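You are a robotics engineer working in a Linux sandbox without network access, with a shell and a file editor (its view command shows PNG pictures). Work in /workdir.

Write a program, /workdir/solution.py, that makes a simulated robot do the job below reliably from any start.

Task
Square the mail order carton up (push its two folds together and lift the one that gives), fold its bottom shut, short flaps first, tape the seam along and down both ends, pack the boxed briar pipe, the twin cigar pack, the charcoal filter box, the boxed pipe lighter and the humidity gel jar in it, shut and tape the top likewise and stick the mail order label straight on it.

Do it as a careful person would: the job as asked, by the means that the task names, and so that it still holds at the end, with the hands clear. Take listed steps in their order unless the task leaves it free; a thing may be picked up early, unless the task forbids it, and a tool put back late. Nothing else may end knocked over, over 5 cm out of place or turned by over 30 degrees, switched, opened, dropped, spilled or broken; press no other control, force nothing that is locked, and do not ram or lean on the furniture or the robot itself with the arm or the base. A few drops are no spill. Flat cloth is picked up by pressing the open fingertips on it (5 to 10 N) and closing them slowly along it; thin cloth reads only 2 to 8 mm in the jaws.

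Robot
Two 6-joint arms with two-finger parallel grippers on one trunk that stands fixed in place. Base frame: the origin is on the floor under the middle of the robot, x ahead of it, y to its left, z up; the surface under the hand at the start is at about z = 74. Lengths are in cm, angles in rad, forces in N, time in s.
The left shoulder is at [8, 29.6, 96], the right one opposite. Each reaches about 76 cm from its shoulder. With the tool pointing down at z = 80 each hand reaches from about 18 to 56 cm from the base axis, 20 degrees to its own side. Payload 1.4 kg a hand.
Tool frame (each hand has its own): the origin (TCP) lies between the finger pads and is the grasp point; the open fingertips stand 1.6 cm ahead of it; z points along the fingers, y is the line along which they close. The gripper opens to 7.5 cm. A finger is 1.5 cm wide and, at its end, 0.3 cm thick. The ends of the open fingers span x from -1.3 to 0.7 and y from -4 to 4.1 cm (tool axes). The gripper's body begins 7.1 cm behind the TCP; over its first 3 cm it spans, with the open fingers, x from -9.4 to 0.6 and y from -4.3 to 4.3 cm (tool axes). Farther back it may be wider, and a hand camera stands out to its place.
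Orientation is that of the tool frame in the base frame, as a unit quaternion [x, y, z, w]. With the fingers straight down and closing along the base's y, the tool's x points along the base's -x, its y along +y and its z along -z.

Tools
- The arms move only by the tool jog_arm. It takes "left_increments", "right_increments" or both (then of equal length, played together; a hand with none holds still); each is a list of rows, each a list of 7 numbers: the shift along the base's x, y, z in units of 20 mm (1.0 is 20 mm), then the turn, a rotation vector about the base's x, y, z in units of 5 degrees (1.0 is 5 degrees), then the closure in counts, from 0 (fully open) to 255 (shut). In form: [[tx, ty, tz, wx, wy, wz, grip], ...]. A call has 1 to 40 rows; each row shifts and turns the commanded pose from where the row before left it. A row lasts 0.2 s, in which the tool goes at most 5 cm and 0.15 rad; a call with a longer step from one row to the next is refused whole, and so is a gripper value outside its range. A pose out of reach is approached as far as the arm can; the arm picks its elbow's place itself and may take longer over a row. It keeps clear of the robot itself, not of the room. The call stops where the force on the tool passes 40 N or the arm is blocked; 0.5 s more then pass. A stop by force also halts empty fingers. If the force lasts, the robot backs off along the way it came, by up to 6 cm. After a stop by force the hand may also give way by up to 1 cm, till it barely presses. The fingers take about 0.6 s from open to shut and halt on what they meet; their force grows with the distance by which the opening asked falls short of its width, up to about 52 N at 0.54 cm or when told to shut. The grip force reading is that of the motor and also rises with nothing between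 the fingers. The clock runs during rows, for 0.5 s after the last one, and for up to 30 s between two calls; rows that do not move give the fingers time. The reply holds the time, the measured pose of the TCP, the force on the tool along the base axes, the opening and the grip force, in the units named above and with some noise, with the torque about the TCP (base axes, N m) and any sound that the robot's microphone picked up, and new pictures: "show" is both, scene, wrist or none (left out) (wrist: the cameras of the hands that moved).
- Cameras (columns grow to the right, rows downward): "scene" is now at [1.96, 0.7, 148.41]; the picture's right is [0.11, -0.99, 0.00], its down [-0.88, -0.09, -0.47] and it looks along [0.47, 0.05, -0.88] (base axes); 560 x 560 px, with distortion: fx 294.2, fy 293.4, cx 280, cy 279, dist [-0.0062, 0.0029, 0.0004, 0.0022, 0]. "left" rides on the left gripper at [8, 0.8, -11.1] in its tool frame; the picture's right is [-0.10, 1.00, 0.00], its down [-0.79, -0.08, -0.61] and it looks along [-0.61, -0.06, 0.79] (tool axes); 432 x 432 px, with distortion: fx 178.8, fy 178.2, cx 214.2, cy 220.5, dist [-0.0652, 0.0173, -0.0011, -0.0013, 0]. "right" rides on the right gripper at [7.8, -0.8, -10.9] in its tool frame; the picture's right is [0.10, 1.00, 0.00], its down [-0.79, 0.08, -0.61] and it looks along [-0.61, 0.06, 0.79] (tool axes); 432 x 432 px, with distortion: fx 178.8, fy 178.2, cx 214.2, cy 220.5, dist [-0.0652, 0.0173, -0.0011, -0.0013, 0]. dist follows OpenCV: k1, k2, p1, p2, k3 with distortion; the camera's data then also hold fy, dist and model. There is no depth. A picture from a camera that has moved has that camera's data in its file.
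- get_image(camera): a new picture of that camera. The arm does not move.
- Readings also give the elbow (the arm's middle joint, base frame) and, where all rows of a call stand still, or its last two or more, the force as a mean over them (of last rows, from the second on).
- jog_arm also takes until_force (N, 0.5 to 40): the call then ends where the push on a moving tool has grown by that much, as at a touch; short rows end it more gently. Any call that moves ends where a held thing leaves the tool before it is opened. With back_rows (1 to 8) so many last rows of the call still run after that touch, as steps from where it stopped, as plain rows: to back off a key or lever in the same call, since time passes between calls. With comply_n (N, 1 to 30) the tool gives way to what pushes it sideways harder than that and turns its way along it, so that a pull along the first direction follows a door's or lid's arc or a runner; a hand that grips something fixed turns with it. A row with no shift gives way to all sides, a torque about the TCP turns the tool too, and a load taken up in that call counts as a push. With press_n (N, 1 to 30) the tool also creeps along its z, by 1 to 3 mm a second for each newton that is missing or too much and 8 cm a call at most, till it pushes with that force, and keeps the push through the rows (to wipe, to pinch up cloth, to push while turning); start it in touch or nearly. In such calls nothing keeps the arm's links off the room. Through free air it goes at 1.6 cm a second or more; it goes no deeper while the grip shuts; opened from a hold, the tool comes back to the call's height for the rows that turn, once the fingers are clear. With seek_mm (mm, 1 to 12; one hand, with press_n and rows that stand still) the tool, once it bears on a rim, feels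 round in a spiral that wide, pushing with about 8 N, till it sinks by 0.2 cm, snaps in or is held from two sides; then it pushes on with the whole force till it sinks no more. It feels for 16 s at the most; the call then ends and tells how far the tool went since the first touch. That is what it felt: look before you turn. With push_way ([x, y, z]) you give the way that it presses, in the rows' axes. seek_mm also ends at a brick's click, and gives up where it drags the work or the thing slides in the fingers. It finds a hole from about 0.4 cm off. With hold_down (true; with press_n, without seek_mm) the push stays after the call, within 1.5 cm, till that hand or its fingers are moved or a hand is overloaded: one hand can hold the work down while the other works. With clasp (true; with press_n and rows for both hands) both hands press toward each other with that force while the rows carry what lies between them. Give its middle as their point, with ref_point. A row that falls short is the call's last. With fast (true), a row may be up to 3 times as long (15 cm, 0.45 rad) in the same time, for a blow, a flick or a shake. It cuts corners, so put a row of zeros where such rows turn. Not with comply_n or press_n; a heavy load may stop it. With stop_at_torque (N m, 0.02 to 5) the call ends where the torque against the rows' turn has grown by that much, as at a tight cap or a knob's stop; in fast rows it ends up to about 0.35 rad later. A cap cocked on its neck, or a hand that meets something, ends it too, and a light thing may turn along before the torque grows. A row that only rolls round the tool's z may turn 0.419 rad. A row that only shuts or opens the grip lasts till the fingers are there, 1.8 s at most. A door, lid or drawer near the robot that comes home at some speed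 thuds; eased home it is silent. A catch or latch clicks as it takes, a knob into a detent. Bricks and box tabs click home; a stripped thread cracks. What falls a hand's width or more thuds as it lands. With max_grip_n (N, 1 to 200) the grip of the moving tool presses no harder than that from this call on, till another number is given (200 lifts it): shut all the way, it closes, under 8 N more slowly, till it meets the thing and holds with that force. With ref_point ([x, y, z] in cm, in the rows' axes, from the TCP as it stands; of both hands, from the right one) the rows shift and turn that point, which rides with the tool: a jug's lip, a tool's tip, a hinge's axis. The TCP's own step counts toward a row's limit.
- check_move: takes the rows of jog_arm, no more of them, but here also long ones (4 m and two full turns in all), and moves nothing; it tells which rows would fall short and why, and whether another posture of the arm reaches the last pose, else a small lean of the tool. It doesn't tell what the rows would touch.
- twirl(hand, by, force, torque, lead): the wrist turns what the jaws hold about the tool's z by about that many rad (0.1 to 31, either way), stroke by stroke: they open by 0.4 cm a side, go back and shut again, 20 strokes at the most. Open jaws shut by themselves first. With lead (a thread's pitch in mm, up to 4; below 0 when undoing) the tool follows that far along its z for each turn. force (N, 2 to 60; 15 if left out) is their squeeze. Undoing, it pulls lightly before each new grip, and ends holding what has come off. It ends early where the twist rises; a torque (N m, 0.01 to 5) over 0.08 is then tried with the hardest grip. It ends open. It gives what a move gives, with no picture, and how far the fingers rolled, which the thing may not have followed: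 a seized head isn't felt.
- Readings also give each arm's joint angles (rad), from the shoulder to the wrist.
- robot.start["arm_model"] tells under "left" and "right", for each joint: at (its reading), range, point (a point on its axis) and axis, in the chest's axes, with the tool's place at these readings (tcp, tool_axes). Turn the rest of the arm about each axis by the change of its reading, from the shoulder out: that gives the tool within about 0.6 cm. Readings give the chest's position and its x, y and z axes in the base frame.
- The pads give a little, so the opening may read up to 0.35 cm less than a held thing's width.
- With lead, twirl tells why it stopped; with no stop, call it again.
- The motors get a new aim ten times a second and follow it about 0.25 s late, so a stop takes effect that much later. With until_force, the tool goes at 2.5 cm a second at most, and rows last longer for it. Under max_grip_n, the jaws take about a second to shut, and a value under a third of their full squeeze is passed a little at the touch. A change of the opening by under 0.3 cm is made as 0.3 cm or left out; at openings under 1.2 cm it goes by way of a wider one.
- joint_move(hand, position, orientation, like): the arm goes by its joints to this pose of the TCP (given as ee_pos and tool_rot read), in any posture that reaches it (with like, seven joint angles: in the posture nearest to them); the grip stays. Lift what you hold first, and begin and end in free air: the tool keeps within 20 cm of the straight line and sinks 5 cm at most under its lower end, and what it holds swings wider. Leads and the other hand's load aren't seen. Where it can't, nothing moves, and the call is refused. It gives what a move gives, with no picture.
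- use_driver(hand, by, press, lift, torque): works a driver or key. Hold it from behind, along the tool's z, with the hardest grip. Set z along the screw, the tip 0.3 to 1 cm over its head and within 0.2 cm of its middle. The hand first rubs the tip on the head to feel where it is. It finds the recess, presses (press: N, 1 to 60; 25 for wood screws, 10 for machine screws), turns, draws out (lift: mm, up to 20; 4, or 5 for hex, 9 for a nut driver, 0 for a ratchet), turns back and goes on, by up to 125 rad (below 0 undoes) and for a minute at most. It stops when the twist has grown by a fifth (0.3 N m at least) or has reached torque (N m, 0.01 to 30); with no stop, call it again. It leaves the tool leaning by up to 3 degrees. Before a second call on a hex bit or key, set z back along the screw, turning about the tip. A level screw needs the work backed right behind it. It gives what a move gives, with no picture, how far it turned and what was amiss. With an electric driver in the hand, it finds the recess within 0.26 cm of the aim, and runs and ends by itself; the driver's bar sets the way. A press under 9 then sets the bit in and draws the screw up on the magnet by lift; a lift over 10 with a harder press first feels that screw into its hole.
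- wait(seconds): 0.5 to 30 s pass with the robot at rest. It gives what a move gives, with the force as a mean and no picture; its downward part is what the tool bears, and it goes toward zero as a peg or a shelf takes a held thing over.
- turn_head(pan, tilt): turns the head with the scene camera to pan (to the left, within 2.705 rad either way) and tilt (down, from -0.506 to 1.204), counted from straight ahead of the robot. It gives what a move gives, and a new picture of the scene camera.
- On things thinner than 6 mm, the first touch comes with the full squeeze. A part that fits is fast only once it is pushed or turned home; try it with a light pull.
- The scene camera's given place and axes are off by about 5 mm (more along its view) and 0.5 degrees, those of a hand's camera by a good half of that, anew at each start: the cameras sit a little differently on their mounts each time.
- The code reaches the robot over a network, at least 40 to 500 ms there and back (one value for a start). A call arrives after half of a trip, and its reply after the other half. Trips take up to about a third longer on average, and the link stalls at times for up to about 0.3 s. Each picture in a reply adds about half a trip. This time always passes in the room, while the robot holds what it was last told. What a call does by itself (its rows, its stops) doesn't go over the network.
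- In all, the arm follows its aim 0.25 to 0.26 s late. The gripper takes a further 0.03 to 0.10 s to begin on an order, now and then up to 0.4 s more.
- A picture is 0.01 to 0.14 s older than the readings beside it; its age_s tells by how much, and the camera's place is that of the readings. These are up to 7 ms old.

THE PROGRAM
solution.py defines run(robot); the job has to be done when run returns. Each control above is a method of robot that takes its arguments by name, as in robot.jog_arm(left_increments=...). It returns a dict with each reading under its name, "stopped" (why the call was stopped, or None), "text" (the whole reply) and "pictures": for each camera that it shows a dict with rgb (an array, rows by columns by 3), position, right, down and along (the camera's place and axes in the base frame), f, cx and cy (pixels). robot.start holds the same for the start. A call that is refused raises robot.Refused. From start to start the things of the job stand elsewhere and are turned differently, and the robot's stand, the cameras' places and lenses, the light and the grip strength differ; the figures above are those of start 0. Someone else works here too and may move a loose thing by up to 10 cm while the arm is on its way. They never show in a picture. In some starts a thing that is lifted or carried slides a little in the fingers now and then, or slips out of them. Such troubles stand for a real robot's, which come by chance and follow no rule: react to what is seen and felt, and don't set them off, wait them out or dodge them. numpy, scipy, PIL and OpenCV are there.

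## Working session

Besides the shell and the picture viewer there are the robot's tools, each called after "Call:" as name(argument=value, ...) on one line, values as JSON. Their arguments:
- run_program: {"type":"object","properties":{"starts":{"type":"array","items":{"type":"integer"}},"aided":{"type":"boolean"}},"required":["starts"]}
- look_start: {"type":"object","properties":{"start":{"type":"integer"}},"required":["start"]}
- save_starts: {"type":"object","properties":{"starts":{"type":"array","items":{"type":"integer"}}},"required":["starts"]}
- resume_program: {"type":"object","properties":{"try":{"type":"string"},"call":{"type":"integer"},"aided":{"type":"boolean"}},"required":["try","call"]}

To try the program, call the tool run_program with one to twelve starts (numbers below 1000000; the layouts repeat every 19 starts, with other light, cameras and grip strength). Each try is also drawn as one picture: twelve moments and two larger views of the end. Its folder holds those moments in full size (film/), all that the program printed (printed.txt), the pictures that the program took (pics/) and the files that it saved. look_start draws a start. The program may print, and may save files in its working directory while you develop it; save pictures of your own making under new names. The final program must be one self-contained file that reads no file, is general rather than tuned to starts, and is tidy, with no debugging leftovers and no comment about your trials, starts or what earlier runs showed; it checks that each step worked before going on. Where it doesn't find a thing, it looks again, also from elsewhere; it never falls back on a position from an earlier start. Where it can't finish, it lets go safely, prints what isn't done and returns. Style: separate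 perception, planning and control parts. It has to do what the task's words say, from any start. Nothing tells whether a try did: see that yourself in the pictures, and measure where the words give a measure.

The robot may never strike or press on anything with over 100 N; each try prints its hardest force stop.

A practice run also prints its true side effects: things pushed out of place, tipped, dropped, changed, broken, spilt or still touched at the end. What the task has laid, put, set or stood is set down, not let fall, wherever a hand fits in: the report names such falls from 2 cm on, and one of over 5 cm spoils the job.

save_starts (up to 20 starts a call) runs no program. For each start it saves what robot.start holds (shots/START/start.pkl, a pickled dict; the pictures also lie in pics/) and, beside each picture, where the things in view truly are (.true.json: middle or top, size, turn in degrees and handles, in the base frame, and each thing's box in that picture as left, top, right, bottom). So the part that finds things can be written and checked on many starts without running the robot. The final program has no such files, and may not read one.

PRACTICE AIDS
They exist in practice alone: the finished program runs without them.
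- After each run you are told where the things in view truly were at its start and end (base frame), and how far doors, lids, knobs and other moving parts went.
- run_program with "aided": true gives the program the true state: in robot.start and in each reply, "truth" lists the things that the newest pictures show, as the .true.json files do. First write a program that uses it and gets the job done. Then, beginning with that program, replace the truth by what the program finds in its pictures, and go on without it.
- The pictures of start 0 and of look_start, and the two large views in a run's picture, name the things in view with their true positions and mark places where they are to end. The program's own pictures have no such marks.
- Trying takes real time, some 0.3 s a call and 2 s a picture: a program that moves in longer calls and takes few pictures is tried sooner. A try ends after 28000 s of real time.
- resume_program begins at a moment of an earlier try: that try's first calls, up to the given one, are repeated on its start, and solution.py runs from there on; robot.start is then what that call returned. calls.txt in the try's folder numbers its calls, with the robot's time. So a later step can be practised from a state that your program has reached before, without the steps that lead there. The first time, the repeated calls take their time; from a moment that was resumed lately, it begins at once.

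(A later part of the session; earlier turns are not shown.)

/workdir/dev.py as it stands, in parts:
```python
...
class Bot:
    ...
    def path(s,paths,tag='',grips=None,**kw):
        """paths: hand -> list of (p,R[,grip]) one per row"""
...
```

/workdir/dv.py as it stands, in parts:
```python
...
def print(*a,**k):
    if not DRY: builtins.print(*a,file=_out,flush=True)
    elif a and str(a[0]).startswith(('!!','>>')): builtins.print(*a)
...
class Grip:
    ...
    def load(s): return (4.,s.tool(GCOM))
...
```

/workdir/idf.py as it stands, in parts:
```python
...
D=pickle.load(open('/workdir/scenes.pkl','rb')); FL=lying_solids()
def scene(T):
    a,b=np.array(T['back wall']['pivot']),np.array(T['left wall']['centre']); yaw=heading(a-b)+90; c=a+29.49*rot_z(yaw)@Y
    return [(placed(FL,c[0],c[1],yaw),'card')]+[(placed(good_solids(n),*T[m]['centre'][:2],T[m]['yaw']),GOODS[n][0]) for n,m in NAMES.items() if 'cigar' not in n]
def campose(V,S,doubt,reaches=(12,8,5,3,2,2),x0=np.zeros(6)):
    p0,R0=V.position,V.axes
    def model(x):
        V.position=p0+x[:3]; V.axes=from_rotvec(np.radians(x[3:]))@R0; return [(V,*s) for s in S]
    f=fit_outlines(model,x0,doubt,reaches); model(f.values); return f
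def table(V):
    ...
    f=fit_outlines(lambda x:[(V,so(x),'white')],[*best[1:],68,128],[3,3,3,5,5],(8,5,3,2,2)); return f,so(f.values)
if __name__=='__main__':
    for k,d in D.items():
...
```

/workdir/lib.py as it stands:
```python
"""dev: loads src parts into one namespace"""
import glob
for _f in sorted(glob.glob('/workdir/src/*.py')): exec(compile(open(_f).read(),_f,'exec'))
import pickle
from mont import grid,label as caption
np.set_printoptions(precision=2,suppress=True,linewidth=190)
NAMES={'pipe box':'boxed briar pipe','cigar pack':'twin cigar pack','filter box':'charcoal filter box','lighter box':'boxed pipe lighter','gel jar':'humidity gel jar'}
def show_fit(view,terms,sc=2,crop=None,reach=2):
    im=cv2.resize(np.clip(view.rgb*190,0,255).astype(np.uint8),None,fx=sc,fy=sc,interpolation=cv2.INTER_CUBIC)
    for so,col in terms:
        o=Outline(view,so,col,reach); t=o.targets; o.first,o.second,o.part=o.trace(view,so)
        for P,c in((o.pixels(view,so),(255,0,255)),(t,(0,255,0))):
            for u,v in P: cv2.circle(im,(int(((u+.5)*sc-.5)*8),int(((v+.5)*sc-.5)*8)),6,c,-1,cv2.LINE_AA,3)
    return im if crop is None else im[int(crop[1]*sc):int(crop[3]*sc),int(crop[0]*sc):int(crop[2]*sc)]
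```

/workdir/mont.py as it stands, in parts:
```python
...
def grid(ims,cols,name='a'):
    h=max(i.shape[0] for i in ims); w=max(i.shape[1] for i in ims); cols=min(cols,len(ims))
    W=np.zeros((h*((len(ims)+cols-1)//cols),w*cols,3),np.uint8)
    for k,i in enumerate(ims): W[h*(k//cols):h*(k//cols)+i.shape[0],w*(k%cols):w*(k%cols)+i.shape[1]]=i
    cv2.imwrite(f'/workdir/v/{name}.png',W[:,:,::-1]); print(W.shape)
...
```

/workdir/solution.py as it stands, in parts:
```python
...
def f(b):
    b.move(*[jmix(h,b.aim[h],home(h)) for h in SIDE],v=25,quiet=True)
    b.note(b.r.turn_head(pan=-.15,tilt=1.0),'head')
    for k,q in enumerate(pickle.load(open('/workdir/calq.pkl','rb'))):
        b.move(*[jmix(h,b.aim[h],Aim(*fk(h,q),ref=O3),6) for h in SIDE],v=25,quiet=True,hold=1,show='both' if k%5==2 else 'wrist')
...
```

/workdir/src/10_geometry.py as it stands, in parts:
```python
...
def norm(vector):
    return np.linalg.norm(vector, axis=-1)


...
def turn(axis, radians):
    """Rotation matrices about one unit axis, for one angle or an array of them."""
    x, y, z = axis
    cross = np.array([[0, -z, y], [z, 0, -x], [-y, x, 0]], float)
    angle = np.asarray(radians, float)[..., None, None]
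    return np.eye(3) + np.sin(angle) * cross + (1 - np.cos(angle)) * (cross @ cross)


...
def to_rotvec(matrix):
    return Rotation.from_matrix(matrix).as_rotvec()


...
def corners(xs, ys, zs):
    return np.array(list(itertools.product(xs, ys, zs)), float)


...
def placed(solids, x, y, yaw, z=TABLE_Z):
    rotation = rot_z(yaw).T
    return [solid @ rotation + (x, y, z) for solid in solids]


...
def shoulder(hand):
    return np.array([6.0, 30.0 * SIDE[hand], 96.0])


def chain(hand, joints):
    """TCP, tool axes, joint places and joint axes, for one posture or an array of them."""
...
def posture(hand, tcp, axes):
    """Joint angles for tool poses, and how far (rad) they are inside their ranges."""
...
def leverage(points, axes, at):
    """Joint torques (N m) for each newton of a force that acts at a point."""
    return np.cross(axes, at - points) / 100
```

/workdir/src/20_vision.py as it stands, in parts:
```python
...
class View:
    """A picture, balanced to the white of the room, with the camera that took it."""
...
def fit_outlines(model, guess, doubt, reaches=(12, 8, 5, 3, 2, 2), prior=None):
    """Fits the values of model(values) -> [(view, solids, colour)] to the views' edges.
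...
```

```bash
cd /workdir && cat > idf2.py <<'E'
from idf import *
out=[]; ims=[]
for k in range(19):
    d=D[k]; V=View(d['pic']); S=scene(d['T']); campose(V,S,[.5,.5,.7,.5,.5,.5]); t,_=table(V)
    so=lambda x:placed([corners((-33.65,33.65),(-63.55,63.55),(0,))],*x)
    t=fit_outlines(lambda x:[(V,so(x),'white')],t.values[:3],[3,3,3],(3,2,2)); S.append((so(t.values),'white'))
    L=pickle.load(open(f'/workdir/runs/{55 if k<10 else 56:03d}_start{k}/log.pkl','rb'))
    for i,r in enumerate(L):
        for h,p in (r.get('pictures') or {}).items():
            if h=='scene': continue
            W=View(p); W.hidden=cv2.dilate(cv2.morphologyEx(((W.hsv[...,2]<.27)&(W.hsv[...,1]<.3)).astype(np.float32),cv2.MORPH_OPEN,np.ones((4,4))),np.ones((3,3))); W.hidden[:185]=0
            p0,R0=W.position,W.axes; f=campose(W,S,[1,1,1,4,4,4],(30,25,20,15,12,8,5,3,2,2))
            q=np.array(r[h+'_joint angles'])[[0,1,3,4,5,6]]; qp=np.array(L[max(i-1,0)][h+'_joint angles'])[[0,1,3,4,5,6]]
            out.append(dict(k=k,i=i,h=h,q=q,qp=qp,p0=p0,R0=R0,p=W.position,R=W.axes,sup=f.support,spread=f.spread,x=f.values,cmd=r['cmd'][h]))
            if k==13 and i in(3,7,11,15): ims.append(caption(show_fit(W,S,1.1),f'{f.support:.2f}'))
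pickle.dump(out,open('wr.pkl','wb')); grid(ims,4)
print(len(out),np.histogram([o['sup'] for o in out],np.arange(0,1.01,.1))[0])
for o in out:
    if o['k']==13 and o['h']=='left': print(o['i'],o['q'],o['x'],round(o['sup'],2),o['spread'][[0,3]])
E
time python3 idf2.py
```

```text
(950, 1900, 3)
440 [  0   0   1   1  12  53 156 153  62   2]
0 [-0.9  0.   1.9  1.2  1.6 -0.9] [-0.5  1.  -1.2 -2.6 -5.5 -1.1] 0.78 [0.1 0.1]
3 [ 0.2 -0.3  2.4  0.6  1.8  0.8] [-0.7  0.7  0.5 -3.4 -0.3 -3.1] 0.61 [0.1 0.1]
4 [0.4 0.2 1.9 0.4 1.5 1.1] [-0.7  1.3  0.7 -2.7 -0.  -3.4] 0.66 [0.1 0.2]
5 [-0.2  0.2  2.1  0.8  0.8  1. ] [-0.9  1.4  0.7 -4.3 -4.3 -0.2] 0.73 [0. 0.]
6 [-0.2  0.7  1.5  0.9  0.6  1.6] [-1.4  1.8  1.1 -3.8 -4.8 -0.2] 0.72 [0.1 0. ]
7 [-0.1  0.3  1.3  1.4  1.2  1.2] [-1.   1.5  0.9 -4.5 -2.8 -1.4] 0.74 [0.1 0.1]
8 [0.5 0.7 1.1 1.3 1.9 0.8] [-0.3  1.   0.6 -4.7  1.9 -0.9] 0.71 [0.1 0.1]
9 [ 0.6 -0.1  1.6  1.4  2.   0.4] [-0.4  0.5  0.2 -3.7  2.4 -1.7] 0.84 [0.1 0.1]
10 [ 0.3 -0.2  1.6  1.4  1.2 -0.7] [ 0.2  0.2 -0.4 -4.4 -1.1 -2.1] 0.85 [0.1 0.1]
11 [ 0.6 -0.3  2.2  1.1  1.8 -1.2] [ 0.3  0.4 -0.9 -4.   2.4 -1.4] 0.77 [0.1 0.1]
12 [ 0.6  0.2  2.   0.6  1.9 -1.6] [ 0.3  0.4 -0.9 -3.5  1.6 -2.4] 0.69 [0.1 0.1]
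13 [ 0.3 -0.3  2.4  0.6  1.1 -1.7] [ 0.3 -0.1 -0.1 -4.  -1.3 -2.4] 0.81 [0.1 0.1]
14 [ 0.3  0.4  1.9  0.4  1.  -1.5] [ 0.3  0.5  0.  -3.3 -1.6 -2.5] 0.73 [0.1 0.1]
15 [-0.3  0.4  1.6  1.1  1.  -1.9] [ 0.1  0.7  0.  -3.8 -4.3 -0.8] 0.66 [0.1 0.1]
16 [-0.5 -0.2  2.   1.3  0.8 -1.8] [ 0.5  0.3  0.  -3.  -5.5 -0.4] 0.72 [0.1 0.1]
17 [ 0.4  0.4  1.3  1.4  1.6 -1.9] [ 0.2  0.6 -0.9 -4.9  0.8 -0.8] 0.86 [0.1 0.1]
18 [-0.5  0.4  2.1  1.4  0.6 -0.7] [ 0.   0.3 -0.9 -2.3 -6.1  3.6] 0.68 [0.  0.1]
19 [-0.4 -0.2  2.6  0.2  0.7  1.4] [-1.5  1.2  0.6 -2.1 -4.3 -2.4] 0.69 [0.1 0.1]
20 [ 0.5 -0.1  2.6 -0.1  1.3  1.4] [-0.9  1.3  0.4 -2.1 -0.8 -3.6] 0.63 [0.  0.1]
21 [-0.5 -0.2  1.9  1.3  1.2  1.9] [-1.4  0.6  1.4 -3.  -5.2 -1.4] 0.81 [0.1 0.1]
real	0m53.332s
user	0m53.294s
sys	0m0.221s
```

View /workdir/v/a.png

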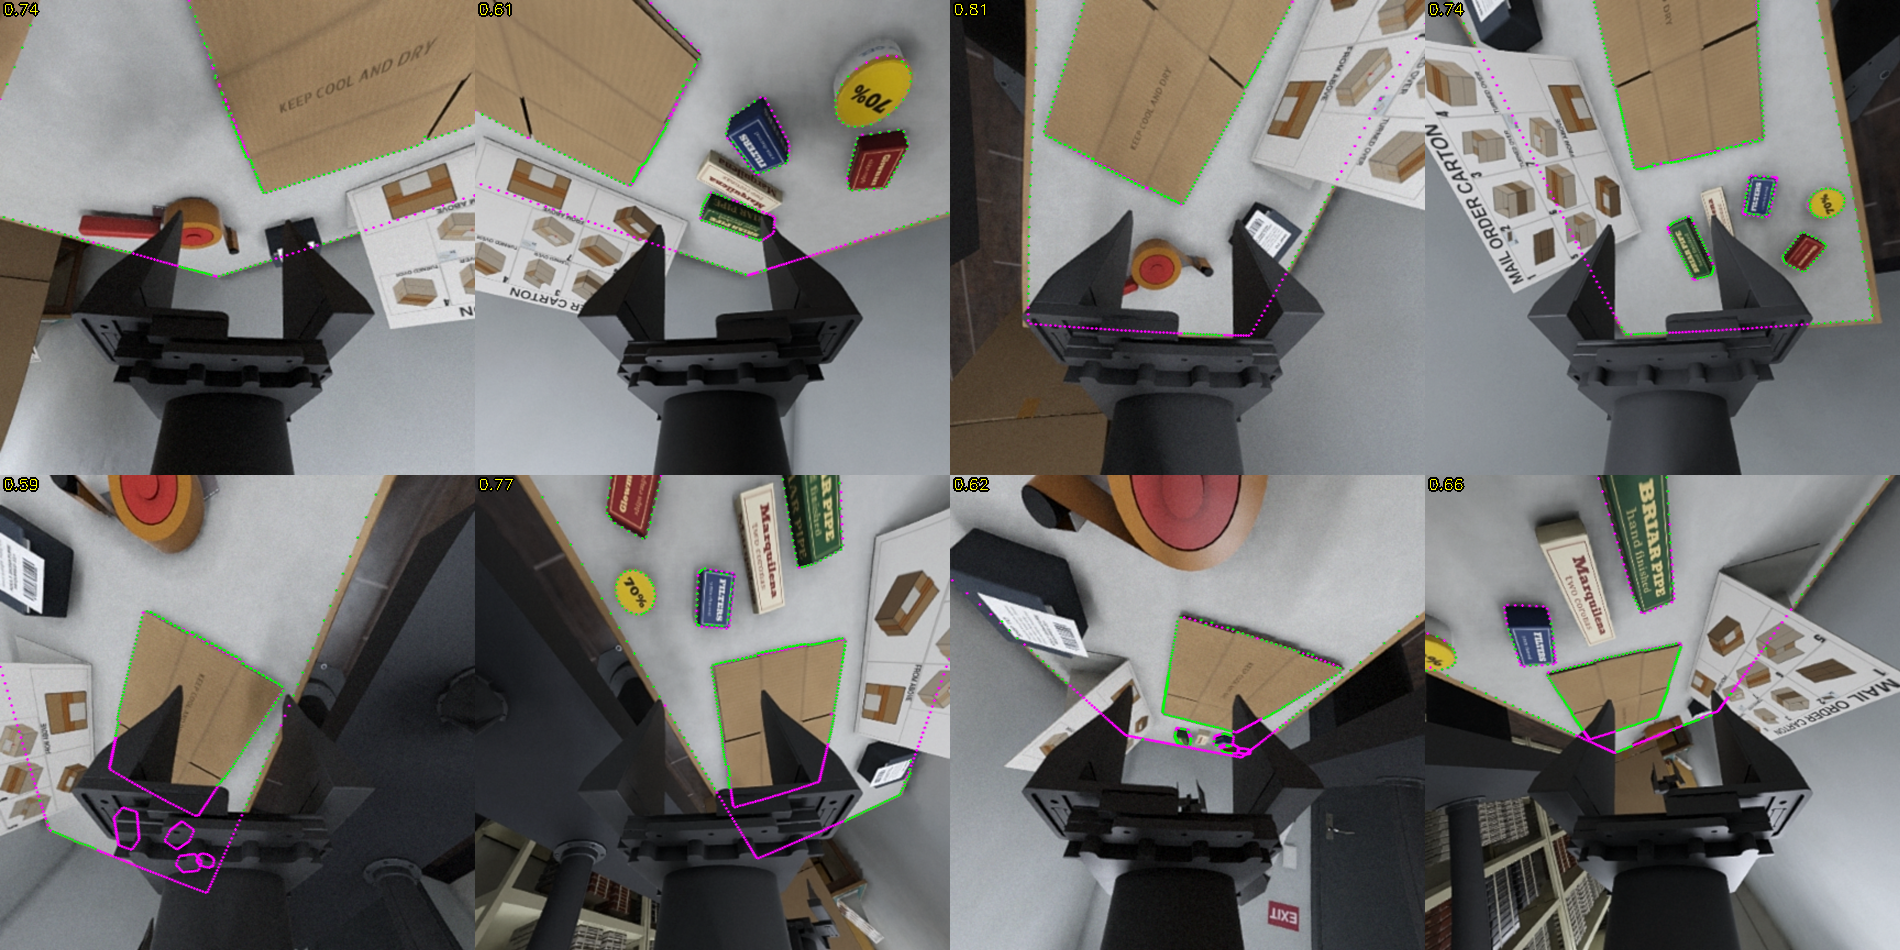

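```bash
cd /workdir && cat > idf3.py <<'E'
from lib import *
O=[o for o in pickle.load(open('wr.pkl','rb')) if o['k']>=10 and o['sup']>.52 and o['spread'][:3].max()<.25]
keys=sorted({(o['k'],o['h']) for o in O}); print(len(O))
for o in O:
    t,R,P,A=chain(o['h'],o['q']); o['J']=np.vstack([np.cross(A,o['p0']-P).T*np.pi/180,A.T]); o['M']=np.kron(np.eye(2),R)
    g=lambda c,n:(leverage(P,A,c)@-Z)*(np.arange(6)<n)
    o['G']=np.array([g(P[2],2),g(P[3],3),g(P[4],4),g(P[4]+10*R[:,2],6)-g(P[4],6),g(P[4]+10*R[:,0],6)-g(P[4],6),g(P[4]+10*R[:,1]*SIDE[o['h']],6)-g(P[4],6)])
    o['y']=np.r_[o['p']-o['p0'],np.degrees(to_rotvec(o['R']@o['R0'].T))]; o['lev']=t+1.6*R[:,2]-o['p0']; o['Rt']=R
def solve(own,common,prior,tag):
    no,nc=own(O[0]).shape[1],common(O[0]).shape[1]; N=len(keys)*no+nc; A=np.zeros((len(O),6,N))
    for a,o in zip(A,O): k=keys.index((o['k'],o['h'])); a[:,k*no:k*no+no]=own(o); a[:,N-nc:]=common(o)
    y=np.array([o['y'] for o in O]); w=np.ones((len(O),1))/np.array([.15]*3+[.25]*3)
    for _ in range(4):
        B=(A*w[...,None]).reshape(-1,N); x=np.linalg.solve(B.T@B+np.diag(1/np.r_[np.tile(prior,len(keys)),[100]*nc]**2),B.T@(y*w).ravel()); r=y-A@x
        w=1/np.array([.15]*3+[.25]*3)/np.sqrt(1+(norm(r)/np.median(norm(r))/2)[:,None]**4)
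    tip=r[:,:3]+np.cross(np.radians(r[:,3:]),[o['lev'] for o in O])
    print(tag,'pos',np.median(norm(r[:,:3])).round(2),'rot',np.median(norm(r[:,3:])).round(2),'tip',np.percentile(norm(tip),[50,90]),'common',x[N-nc:])
    return x[:N-nc].reshape(len(keys),no),r
base=lambda o:np.c_[o['J'],o['M']]; pr=[3]*6+[.3]*6
none=lambda o:np.zeros((6,0))
if __name__=='__main__':
    x,r=solve(base,none,pr,'offsets')
    FE=[(1,0),(1,1),(1,2),(1,3),(2,1),(2,2),(2,3),(3,2),(3,3),(3,4),(4,3),(4,4),(5,4),(5,5)]
    grav=lambda o:np.array([o['J'][:,j]*o['G'][m,j] for j,m in FE]).T
    x,r=solve(base,grav,pr,'grav')
    x2,r=solve(base,lambda o:np.c_[grav(o),o['J']*np.sign(o['q']-o['qp'])],pr,'grav+dir')
    for k,v in zip(keys,x): print(k,v)
E
python3 idf3.py
```

```text
330
offsets pos 0.29 rot 0.36 tip [0.27 0.64] common []
grav pos 0.28 rot 0.33 tip [0.26 0.62] common [ -0.51  -7.44   7.72 -10.     5.68  -6.65  10.51  10.92  -6.59   2.6   -2.09   1.42   0.14  -0.35]
grav+dir pos 0.27 rot 0.3 tip [0.26 0.62] common [ 1.18 -6.57  5.32 -7.82  3.   -3.33  8.03  7.61 -4.24  1.65 -2.89 -0.23  1.49 -0.92 -0.14 -0.06 -0.02 -0.03 -0.05 -0.01]
(10, 'left') [-0.03 -0.2   0.43  0.31 -0.72 -5.03 -0.34  0.09 -0.29 -0.35  0.06  0.03]
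(10, 'right') [ 1.48  1.18 -1.85  2.74  3.99 -2.15  0.22 -0.29 -0.02 -0.34 -0.29  0.04]
(11, 'left') [ 1.27  0.28 -0.81  1.33  3.42 -1.69 -0.32 -0.02 -0.04 -0.2   0.14  0.02]
(11, 'right') [ 0.11 -0.25  0.36  0.02  0.02 -3.15 -0.14 -0.09  0.15  0.14  0.03 -0.01]
(12, 'left') [-0.88  1.04 -1.37  2.31 -1.67 -1.33  0.36  0.11 -0.08 -0.04  0.09 -0.  ]
(12, 'right') [-0.02  1.92 -2.37  3.63  1.   -0.24 -0.26 -0.02  0.6  -0.09  0.11  0.  ]
(13, 'left') [-1.91 -1.08  1.58 -1.65 -4.94 -2.88 -0.02  0.05 -0.34  0.04  0.17  0.02]
(13, 'right') [-0.2   2.02 -2.54  3.89  2.05  3.92 -0.34 -0.04  0.76 -0.27 -0.05  0.05]
(14, 'left') [-0.25  0.06  0.07  0.25  0.2   1.83 -0.13  0.13  0.24 -0.41  0.41 -0.05]
(14, 'right') [ 0.39 -2.93  4.19 -5.02  0.28 -0.57  0.15  0.09 -1.09 -0.24  0.03 -0.03]
(15, 'left') [ 0.21  0.51 -0.62  1.26  1.24  0.14 -0.32  0.2   0.45  0.14  0.17 -0.05]
(15, 'right') [ 0.33  0.77 -1.19  2.01  1.2  -2.3   0.15  0.23  0.23 -0.    0.23 -0.07]
(16, 'left') [-1.3   3.28 -4.02  5.92 -1.13 -2.47  0.06  0.17  0.57  0.17 -0.21 -0.01]
(16, 'right') [-0.35  0.78 -0.99  1.81  0.16  1.66 -0.17  0.16  0.35 -0.12 -0.39 -0.02]
(17, 'left') [-0.09 -0.5   0.66 -0.77  0.07  1.38  0.09  0.05 -0.49 -0.22 -0.26 -0.02]
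(17, 'right') [-1.    0.62 -0.62  1.66 -1.05  3.2   0.07  0.18 -0.52 -0.07  0.1  -0.01]
(18, 'left') [-0.02 -0.59  0.82 -0.58 -0.2  -1.72 -0.26  0.28 -0.33 -0.23  0.3  -0.05]
(18, 'right') [ 0.07 -0.39  0.59 -0.43  0.18 -3.09 -0.22 -0.09  0.18 -0.2   0.02 -0.01]
```

```bash
cd /workdir && cat > /tmp/a.py <<'E'
import sys; sys.path.insert(0,'/workdir')
from idf3 import *
def about(o,c,F): return np.vstack([np.cross(F.T,o['p0']-c).T*np.pi/180,F])
tr=np.vstack([np.eye(3),np.zeros((3,3))])
tcp=lambda o:o['p0']+o['lev']-1.6*o['Rt'][:,2]
Fa=lambda o:turn(Z,-SIDE[o['h']]*o['q'][0])
solve(lambda o:np.c_[about(o,tcp(o),Fa(o)),tr,o['M'],o['J'][:,5]],none,[3]*3+[.5]*3+[.3]*6+[3],'tcp rot')
solve(lambda o:np.c_[base(o),about(o,tcp(o),np.eye(3))],none,pr+[3]*3,'+tcp rot')
x,r=solve(lambda o:np.c_[base(o),tr],none,pr+[.5]*3,'+base shift'); print(x.mean(0),x.std(0))
x,r=solve(lambda o:np.c_[base(o),tr,about(o,shoulder(o['h']),np.eye(3))[:,:2]],none,pr+[.5]*3+[1]*2,'+base pose'); print(x.mean(0),x.std(0))
qm=np.mean([o['q'] for o in O],0)
x,r=solve(lambda o:np.c_[base(o),o['J']*(o['q']-qm)],none,pr+[1]*6,'+gain'); print(x.mean(0),x.std(0))
x,r=solve(base,none,[3]*6+[1]*3+[3]*3,'free mount'); print(x.mean(0),x.std(0))
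x,r=solve(base,none,pr,'offsets')
for o,v in zip(O,r):
    if (o['k'],o['h']) in((14,'right'),): print(o['i'],o['q'],v,round(o['sup'],2),o['spread'][:3].max().round(2))
print(np.array([np.median([norm(v[:3]) for o,v in zip(O,r) if (o['k'],o['h'])==k]) for k in keys]))
print(np.median([o['R'].T@v[:3] for o,v in zip(O,r)],0))
E
python3 /tmp/a.py
```

```text
330
tcp rot pos 0.35 rot 0.42 tip [0.36 0.83] common []
+tcp rot pos 0.27 rot 0.29 tip [0.26 0.59] common []
+base shift pos 0.17 rot 0.31 tip [0.16 0.31] common []
[-0.1   0.04 -0.08  0.87  0.19 -0.78 -0.1   0.08 -0.09 -0.12 -0.09 -0.01  0.18 -0.02 -0.07] [0.65 0.21 0.36 1.82 1.89 2.51 0.21 0.14 0.27 0.18 0.21 0.03 0.8  0.23 0.15]
+base pose pos 0.15 rot 0.24 tip [0.14 0.28] common []
[-0.02  0.5   0.05  0.81  0.14 -0.68 -0.1   0.08 -0.07 -0.12 -0.13 -0.01  0.24  0.   -0.06  0.02 -0.58] [0.62 0.31 0.36 1.83 1.99 2.49 0.21 0.14 0.27 0.18 0.2  0.03 0.79 0.22 0.14 0.21 0.24]
+gain pos 0.25 rot 0.37 tip [0.24 0.48] common []
[-0.1   0.41 -0.44  0.87  0.18 -0.81 -0.1   0.07 -0.03 -0.13 -0.1  -0.01 -0.23 -0.26 -0.15 -0.29  0.17  0.02] [0.78 1.5  1.78 2.24 1.9  2.33 0.21 0.13 0.39 0.16 0.21 0.03 0.48 0.4  0.32 0.2  0.16 0.05]
free mount pos 0.29 rot 0.37 tip [0.27 0.63] common []
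[-0.11  0.37 -0.46  0.91  0.18 -0.49 -0.1   0.1  -0.01 -0.13 -0.09  0.14] [0.79 1.3  1.79 2.39 1.9  1.42 0.22 0.28 0.49 0.19 0.21 0.99]
offsets pos 0.29 rot 0.36 tip [0.27 0.64] common []
0 [0.79 0.33 1.52 1.3  1.57 0.79] [-0.63  0.73 -0.44 -0.59 -0.04 -0.27] 0.75 0.11
3 [ 0.21 -0.27  2.36  0.56  1.78  0.77] [-0.23 -0.28  0.07  0.25 -0.3   0.06] 0.84 0.12
4 [0.36 0.23 1.87 0.46 1.52 1.11] [ 0.07  0.15 -0.36 -0.44  0.12 -0.02] 0.77 0.08
5 [-0.17  0.25  2.13  0.77  0.81  0.97] [-0.19  0.26 -0.11  0.01 -0.37 -0.18] 0.76 0.07
6 [-0.24  0.7   1.54  0.84  0.58  1.58] [-0.44  0.09 -0.36  0.22 -0.18 -0.06] 0.79 0.06
7 [-0.09  0.29  1.32  1.37  1.25  1.16] [-0.45 -0.12 -0.21  0.11 -0.06 -0.34] 0.87 0.17
8 [0.47 0.73 1.1  1.28 1.93 0.81] [-0.66 -0.38 -0.77  0.07  0.23 -0.27] 0.87 0.09
9 [ 0.63 -0.07  1.6   1.39  1.98  0.38] [-0.52  0.56  0.2  -0.19  0.17 -0.28] 0.89 0.08
10 [ 0.28 -0.17  1.65  1.4   1.16 -0.66] [-0.61  0.62  0.34 -0.25 -0.31 -0.14] 0.77 0.14
11 [ 0.62 -0.26  2.15  1.09  1.82 -1.21] [-0.57  0.72  0.34 -0.38 -0.26 -0.33] 0.72 0.15
12 [ 0.55  0.23  2.04  0.59  1.89 -1.63] [ 0.02  0.38 -0.16 -0.22  0.17  0.17] 0.6 0.11
13 [ 0.26 -0.26  2.38  0.64  1.14 -1.69] [ 0.06  0.23  0.62 -0.12 -0.12  0.09] 0.74 0.08
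14 [ 0.29  0.38  1.87  0.35  1.02 -1.46] [ 0.07  0.18 -0.24 -0.33  0.07 -0.2 ] 0.62 0.12
15 [-0.29  0.37  1.59  1.08  0.96 -1.86] [-0.27 -0.74 -0.36  0.45 -0.22 -0.01] 0.64 0.12
16 [-0.48 -0.21  1.98  1.33  0.83 -1.78] [-0.35 -0.36  0.47  0.28 -0.49 -0.11] 0.72 0.14
17 [ 0.38  0.41  1.31  1.42  1.63 -1.87] [-0.4   0.03 -0.41  0.13  0.1  -0.18] 0.76 0.15
18 [-0.47  0.35  2.08  1.36  0.58 -0.64] [-0.34 -0.74 -0.17  0.24 -0.95 -0.13] 0.77 0.16
19 [-0.36 -0.18  2.57  0.17  0.71  1.44] [-0.03 -0.14  0.54  0.05 -0.38 -0.38] 0.73 0.1
20 [ 0.46 -0.09  2.58 -0.11  1.33  1.35] [ 0.11  0.63  0.12 -0.42  0.02 -0.23] 0.73 0.08
21 [-0.52 -0.16  1.92  1.28  1.16  1.85] [-0.54 -0.3   0.48  0.38 -0.38 -0.07] 0.95 0.11
[0.29 0.31 0.24 0.3  0.21 0.48 0.34 0.47 0.16 0.65 0.19 0.29 0.77 0.23 0.24 0.29 0.25 0.2 ]
[ 0.02 -0.01  0.02]
```

```bash
cd /workdir && cat > /tmp/a.py <<'E'
import sys; sys.path.insert(0,'/workdir')
from idf3 import *
tr=np.vstack([np.eye(3),np.zeros((3,3))]); own=lambda o:np.c_[base(o),tr]; P=[.6,.6,.6,2.3,2.3,2.3]+[.25]*6+[1]*3
FE=[(1,0),(1,1),(1,2),(1,3),(2,1),(2,2),(2,3),(3,2),(3,3),(3,4),(4,3),(4,4),(5,4),(5,5)]
grav=lambda o:np.array([o['J'][:,j]*o['G'][m,j] for j,m in FE]).T
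solve(own,grav,P,'grav')
tau=lambda o:np.array([14,10,10,6,1,0])@o['G']
print(np.mean([tau(o) for o in O],0),np.std([tau(o) for o in O],0))
g2=lambda o:o['J']*tau(o)
solve(own,lambda o:np.c_[g2(o),o['J']*np.sign(o['q']-o['qp'])],P,'g2+dir')
solve(own,lambda o:np.c_[g2(o),o['J'][:,3:]*np.tanh(tau(o)[3:]/.05)],P,'g2+play')
x,r=solve(lambda o:np.c_[own(o),g2(o)],g2,P+[.1,.1,.1,.5,.5,.5],'own g2'); print(x.mean(0),x.std(0))
x,r=solve(own,g2,P,'g2'); print(x.mean(0),x.std(0))
for k,v in zip(keys,x):
    h=k[1]; L=pickle.load(open(f'shots/{k[0]}/start.pkl','rb')); q=np.array(L[h+'_joint angles'])[[0,1,3,4,5,6]]
    e=lambda q:chain(h,q+np.radians(v[:6]))[0]+v[12:]-chain(h,q)[0]
    print(k,v[:6],v[12:],e(q),np.mean([e(o['q']) for o in O[:30]],0))
# shift as a linear function of the offsets
S=np.array([SIDE[k[1]] for k in keys]); sh=x[:,12:]*np.c_[S*0+1,S,S*0+1]; B=np.c_[x[:,:6],np.ones(len(x))]
c=np.linalg.lstsq(B,sh,rcond=None)[0]; print(c.T*np.r_[[-57.3]*6,1],(sh-B@c).std(0))
E
python3 /tmp/a.py
```

```text
330
grav pos 0.17 rot 0.29 tip [0.16 0.28] common [-0.3  -4.08  4.52 -5.97  4.6  -5.18  6.7  11.26 -5.14  2.04 -1.89  1.23  0.29 -0.3 ]
[ 0.    6.01  4.94  0.22  0.14 -0.01] [0.   2.56 0.48 0.36 0.24 0.04]
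g2+dir pos 0.15 rot 0.24 tip [0.13 0.27] common [ 0.    0.   -0.04  0.44 -0.5   1.25 -0.14 -0.05 -0.05 -0.   -0.06 -0.  ]
g2+play pos 0.16 rot 0.28 tip [0.15 0.26] common [ 0.    0.01  0.01  0.31 -1.08  8.06  0.03  0.23 -0.49]
own g2 pos 0.17 rot 0.29 tip [0.15 0.28] common [ 0.    0.01  0.01  0.39 -0.34  0.96]
[-0.06 -0.05 -0.15  0.82  0.25 -0.75 -0.1   0.07 -0.07 -0.12 -0.1  -0.01  0.2  -0.01 -0.06  0.    0.    0.    0.   -0.    0.  ] [0.62 0.19 0.21 1.82 1.89 2.48 0.21 0.14 0.26 0.17 0.2  0.03 0.81 0.24 0.17 0.   0.01 0.02 0.08 0.23 0.05]
g2 pos 0.17 rot 0.29 tip [0.15 0.28] common [ 0.    0.01  0.01  0.39 -0.33  0.97]
[-0.07 -0.05 -0.15  0.82  0.25 -0.75 -0.1   0.07 -0.07 -0.12 -0.1  -0.01  0.2  -0.01 -0.06] [0.62 0.17 0.27 1.82 1.88 2.49 0.21 0.13 0.26 0.17 0.21 0.03 0.82 0.24 0.17]
(10, 'left') [-0.59  0.31 -0.15 -0.06 -0.78 -5.5 ] [-0.47 -0.32  0.32] [-0.4   0.18  0.21] [-0.31 -0.08  0.23]
(10, 'right') [ 1.34  0.02 -0.2   1.95  3.98 -2.26] [ 0.65  0.28 -0.  ] [ 0.21 -0.73  0.12] [ 0.11 -0.1  -0.15]
(11, 'left') [ 0.74  0.22 -0.53  0.93  3.36 -2.14] [ 0.09 -0.5   0.02] [-0.45 -0.01  0.42] [ 0.06 -0.05 -0.03]
(11, 'right') [-0.05 -0.18 -0.49  0.48  0.03 -3.29] [-0.1   0.17 -0.3 ] [-0.05 -0.1   0.  ] [-0.05  0.06 -0.03]
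(12, 'left') [-0.62  0.03 -0.34  1.88 -1.63 -1.09] [ 0.56  0.05 -0.16] [-0.06  0.31  0.15] [ 0.09  0.13 -0.02]
(12, 'right') [ 0.67 -0.23  0.36  2.59  1.11  0.37] [ 1.25 -0.23 -0.12] [ 0.06 -0.61  0.05] [ 0.21 -0.33 -0.29]
(13, 'left') [-1.71 -0.17 -0.35 -1.06 -4.92 -2.69] [-0.64  0.28 -0.05] [ 0.21  0.47 -0.12] [-0.15  0.04  0.51]
(13, 'right') [0.02 0.13 0.11 2.77 2.11 4.12] [ 1.15  0.14 -0.13] [ 0.74 -0.83 -0.19] [ 0.28 -0.43 -0.4 ]
(14, 'left') [-0.27 -0.04 -0.3   0.36  0.24  1.82] [-0.01 -0.06 -0.17] [-0.18 -0.1  -0.01] [ 0.04  0.11 -0.03]
(14, 'right') [-0.18 -0.19  0.1  -3.92  0.16 -1.05] [-1.68  0.04  0.25] [-0.44  1.    0.12] [-0.41  0.13  0.48]
(15, 'left') [ 0.17 -0.13 -0.24  1.19  1.23  0.1 ] [ 0.34 -0.16 -0.26] [-0.12 -0.08  0.02] [ 0.08  0.09 -0.18]
(15, 'right') [ 0.34 -0.26  0.16  1.36  1.19 -2.27] [ 0.59  0.14 -0.06] [ 0.03 -0.39  0.09] [ 0.1  -0.1  -0.11]
(16, 'left') [ 0.06 -0.28  0.06  4.96 -0.84 -1.28] [ 2.06  0.38 -0.38] [0.16 1.4  0.16] [ 0.36  0.52 -0.35]
(16, 'right') [ 0.01 -0.06 -0.23  1.47  0.21  1.98] [ 0.45 -0.16 -0.13] [-0.03 -0.17  0.09] [ 0.06 -0.25 -0.05]
(17, 'left') [-0.22  0.18 -0.6  -0.54  0.04  1.28] [-0.49 -0.01  0.03] [-0.02  0.1   0.14] [-0.05  0.01  0.25]
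(17, 'right') [-0.42 -0.22  0.17  1.29 -0.93  3.71] [ 0.49 -0.32 -0.05] [-0.1   0.18  0.05] [ 0.01 -0.35  0.01]
(18, 'left') [-0.28 -0.01 -0.39 -0.27 -0.21 -1.92] [-0.41 -0.16 -0.07] [-0.2   0.19  0.06] [-0.13 -0.06  0.12]
(18, 'right') [-0.23  0.02  0.13 -0.64  0.14 -3.34] [-0.24  0.2   0.16] [ 0.05 -0.08  0.06] [-0.02  0.01  0.1 ]
[[ -3.3   13.75 -19.45 -23.77   0.38  -0.83  -0.08]
 [-32.33  -2.4   -7.89  -0.09  15.03  -3.07   0.12]
 [-14.31 -50.4  -22.69   4.39   4.61   0.31   0.14]] [0.06 0.03 0.04]
```

```bash
cd /workdir
cat > /tmp/a.py <<'E'
import sys; sys.path.insert(0,'/workdir')
from lib import *
O=[o for o in pickle.load(open('wr.pkl','rb')) if o['k']>=10 and o['i']>2]
for key in sorted({(o['k'],o['h']) for o in O})[:12]:
    S=[o for o in O if (o['k'],o['h'])==key]; e=np.degrees([o['q']-posture(o['h'],*o['cmd'])[0] for o in S]); d=np.clip(np.degrees([o['q']-o['qp'] for o in S]),-1,1)
    c=np.array([np.polyfit(d[:,j],e[:,j],1) for j in range(6)]); print(key,c[:,0],c[:,1],(e-c[:,0]*d-c[:,1]).std(0))
E
python3 /tmp/a.py
```

```text
(10, 'left') [-0.25 -0.5  -0.37 -0.39 -0.48 -0.33] [ 0.03 -0.01  0.09  0.03  0.05 -0.12] [0.2  0.24 0.28 0.27 0.15 0.22]
(10, 'right') [-0.28 -0.35 -0.4  -0.25 -0.53 -0.42] [ 0.05 -0.13  0.29 -0.01  0.03 -0.06] [0.17 0.29 0.32 0.3  0.17 0.23]
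(11, 'left') [-0.17 -0.38 -0.39 -0.33 -0.44 -0.26] [-0.05 -0.2   0.39 -0.06  0.08 -0.17] [0.15 0.33 0.27 0.29 0.18 0.3 ]
(11, 'right') [-0.15 -0.53 -0.5  -0.24 -0.35 -0.35] [-0.1  -0.23  0.32 -0.    0.03 -0.09] [0.21 0.26 0.34 0.33 0.22 0.23]
(12, 'left') [-0.2  -0.61 -0.46 -0.25 -0.49 -0.33] [-0.13 -0.18  0.39 -0.12 -0.04 -0.12] [0.24 0.41 0.41 0.32 0.19 0.38]
(12, 'right') [-0.34 -0.49 -0.32 -0.34 -0.43 -0.44] [ 0.03  0.03  0.08 -0.08  0.    0.01] [0.2  0.27 0.38 0.4  0.17 0.23]
(13, 'left') [-0.13 -0.4  -0.34 -0.3  -0.43 -0.37] [ 0.02 -0.14  0.24 -0.05  0.08 -0.06] [0.14 0.22 0.27 0.36 0.14 0.25]
(13, 'right') [-0.17 -0.35 -0.34 -0.2  -0.45 -0.46] [ 0.01 -0.07  0.37 -0.2   0.13 -0.03] [0.15 0.24 0.26 0.22 0.16 0.22]
(14, 'left') [-0.2  -0.5  -0.52 -0.24 -0.41 -0.29] [-0.12 -0.03  0.19 -0.12 -0.02 -0.13] [0.18 0.31 0.3  0.28 0.13 0.27]
(14, 'right') [-0.17 -0.37 -0.38 -0.27 -0.38 -0.22] [ 0.01 -0.16  0.27 -0.06  0.03  0.06] [0.24 0.21 0.25 0.28 0.16 0.26]
(15, 'left') [-0.12 -0.45 -0.39 -0.38 -0.44 -0.24] [ 0.08 -0.1   0.34 -0.2   0.1   0.03] [0.15 0.31 0.38 0.23 0.18 0.15]
(15, 'right') [-0.18 -0.62 -0.48 -0.3  -0.45 -0.26] [-0.18 -0.15  0.24  0.01 -0.02 -0.3 ] [0.21 0.25 0.35 0.36 0.16 0.27]
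```

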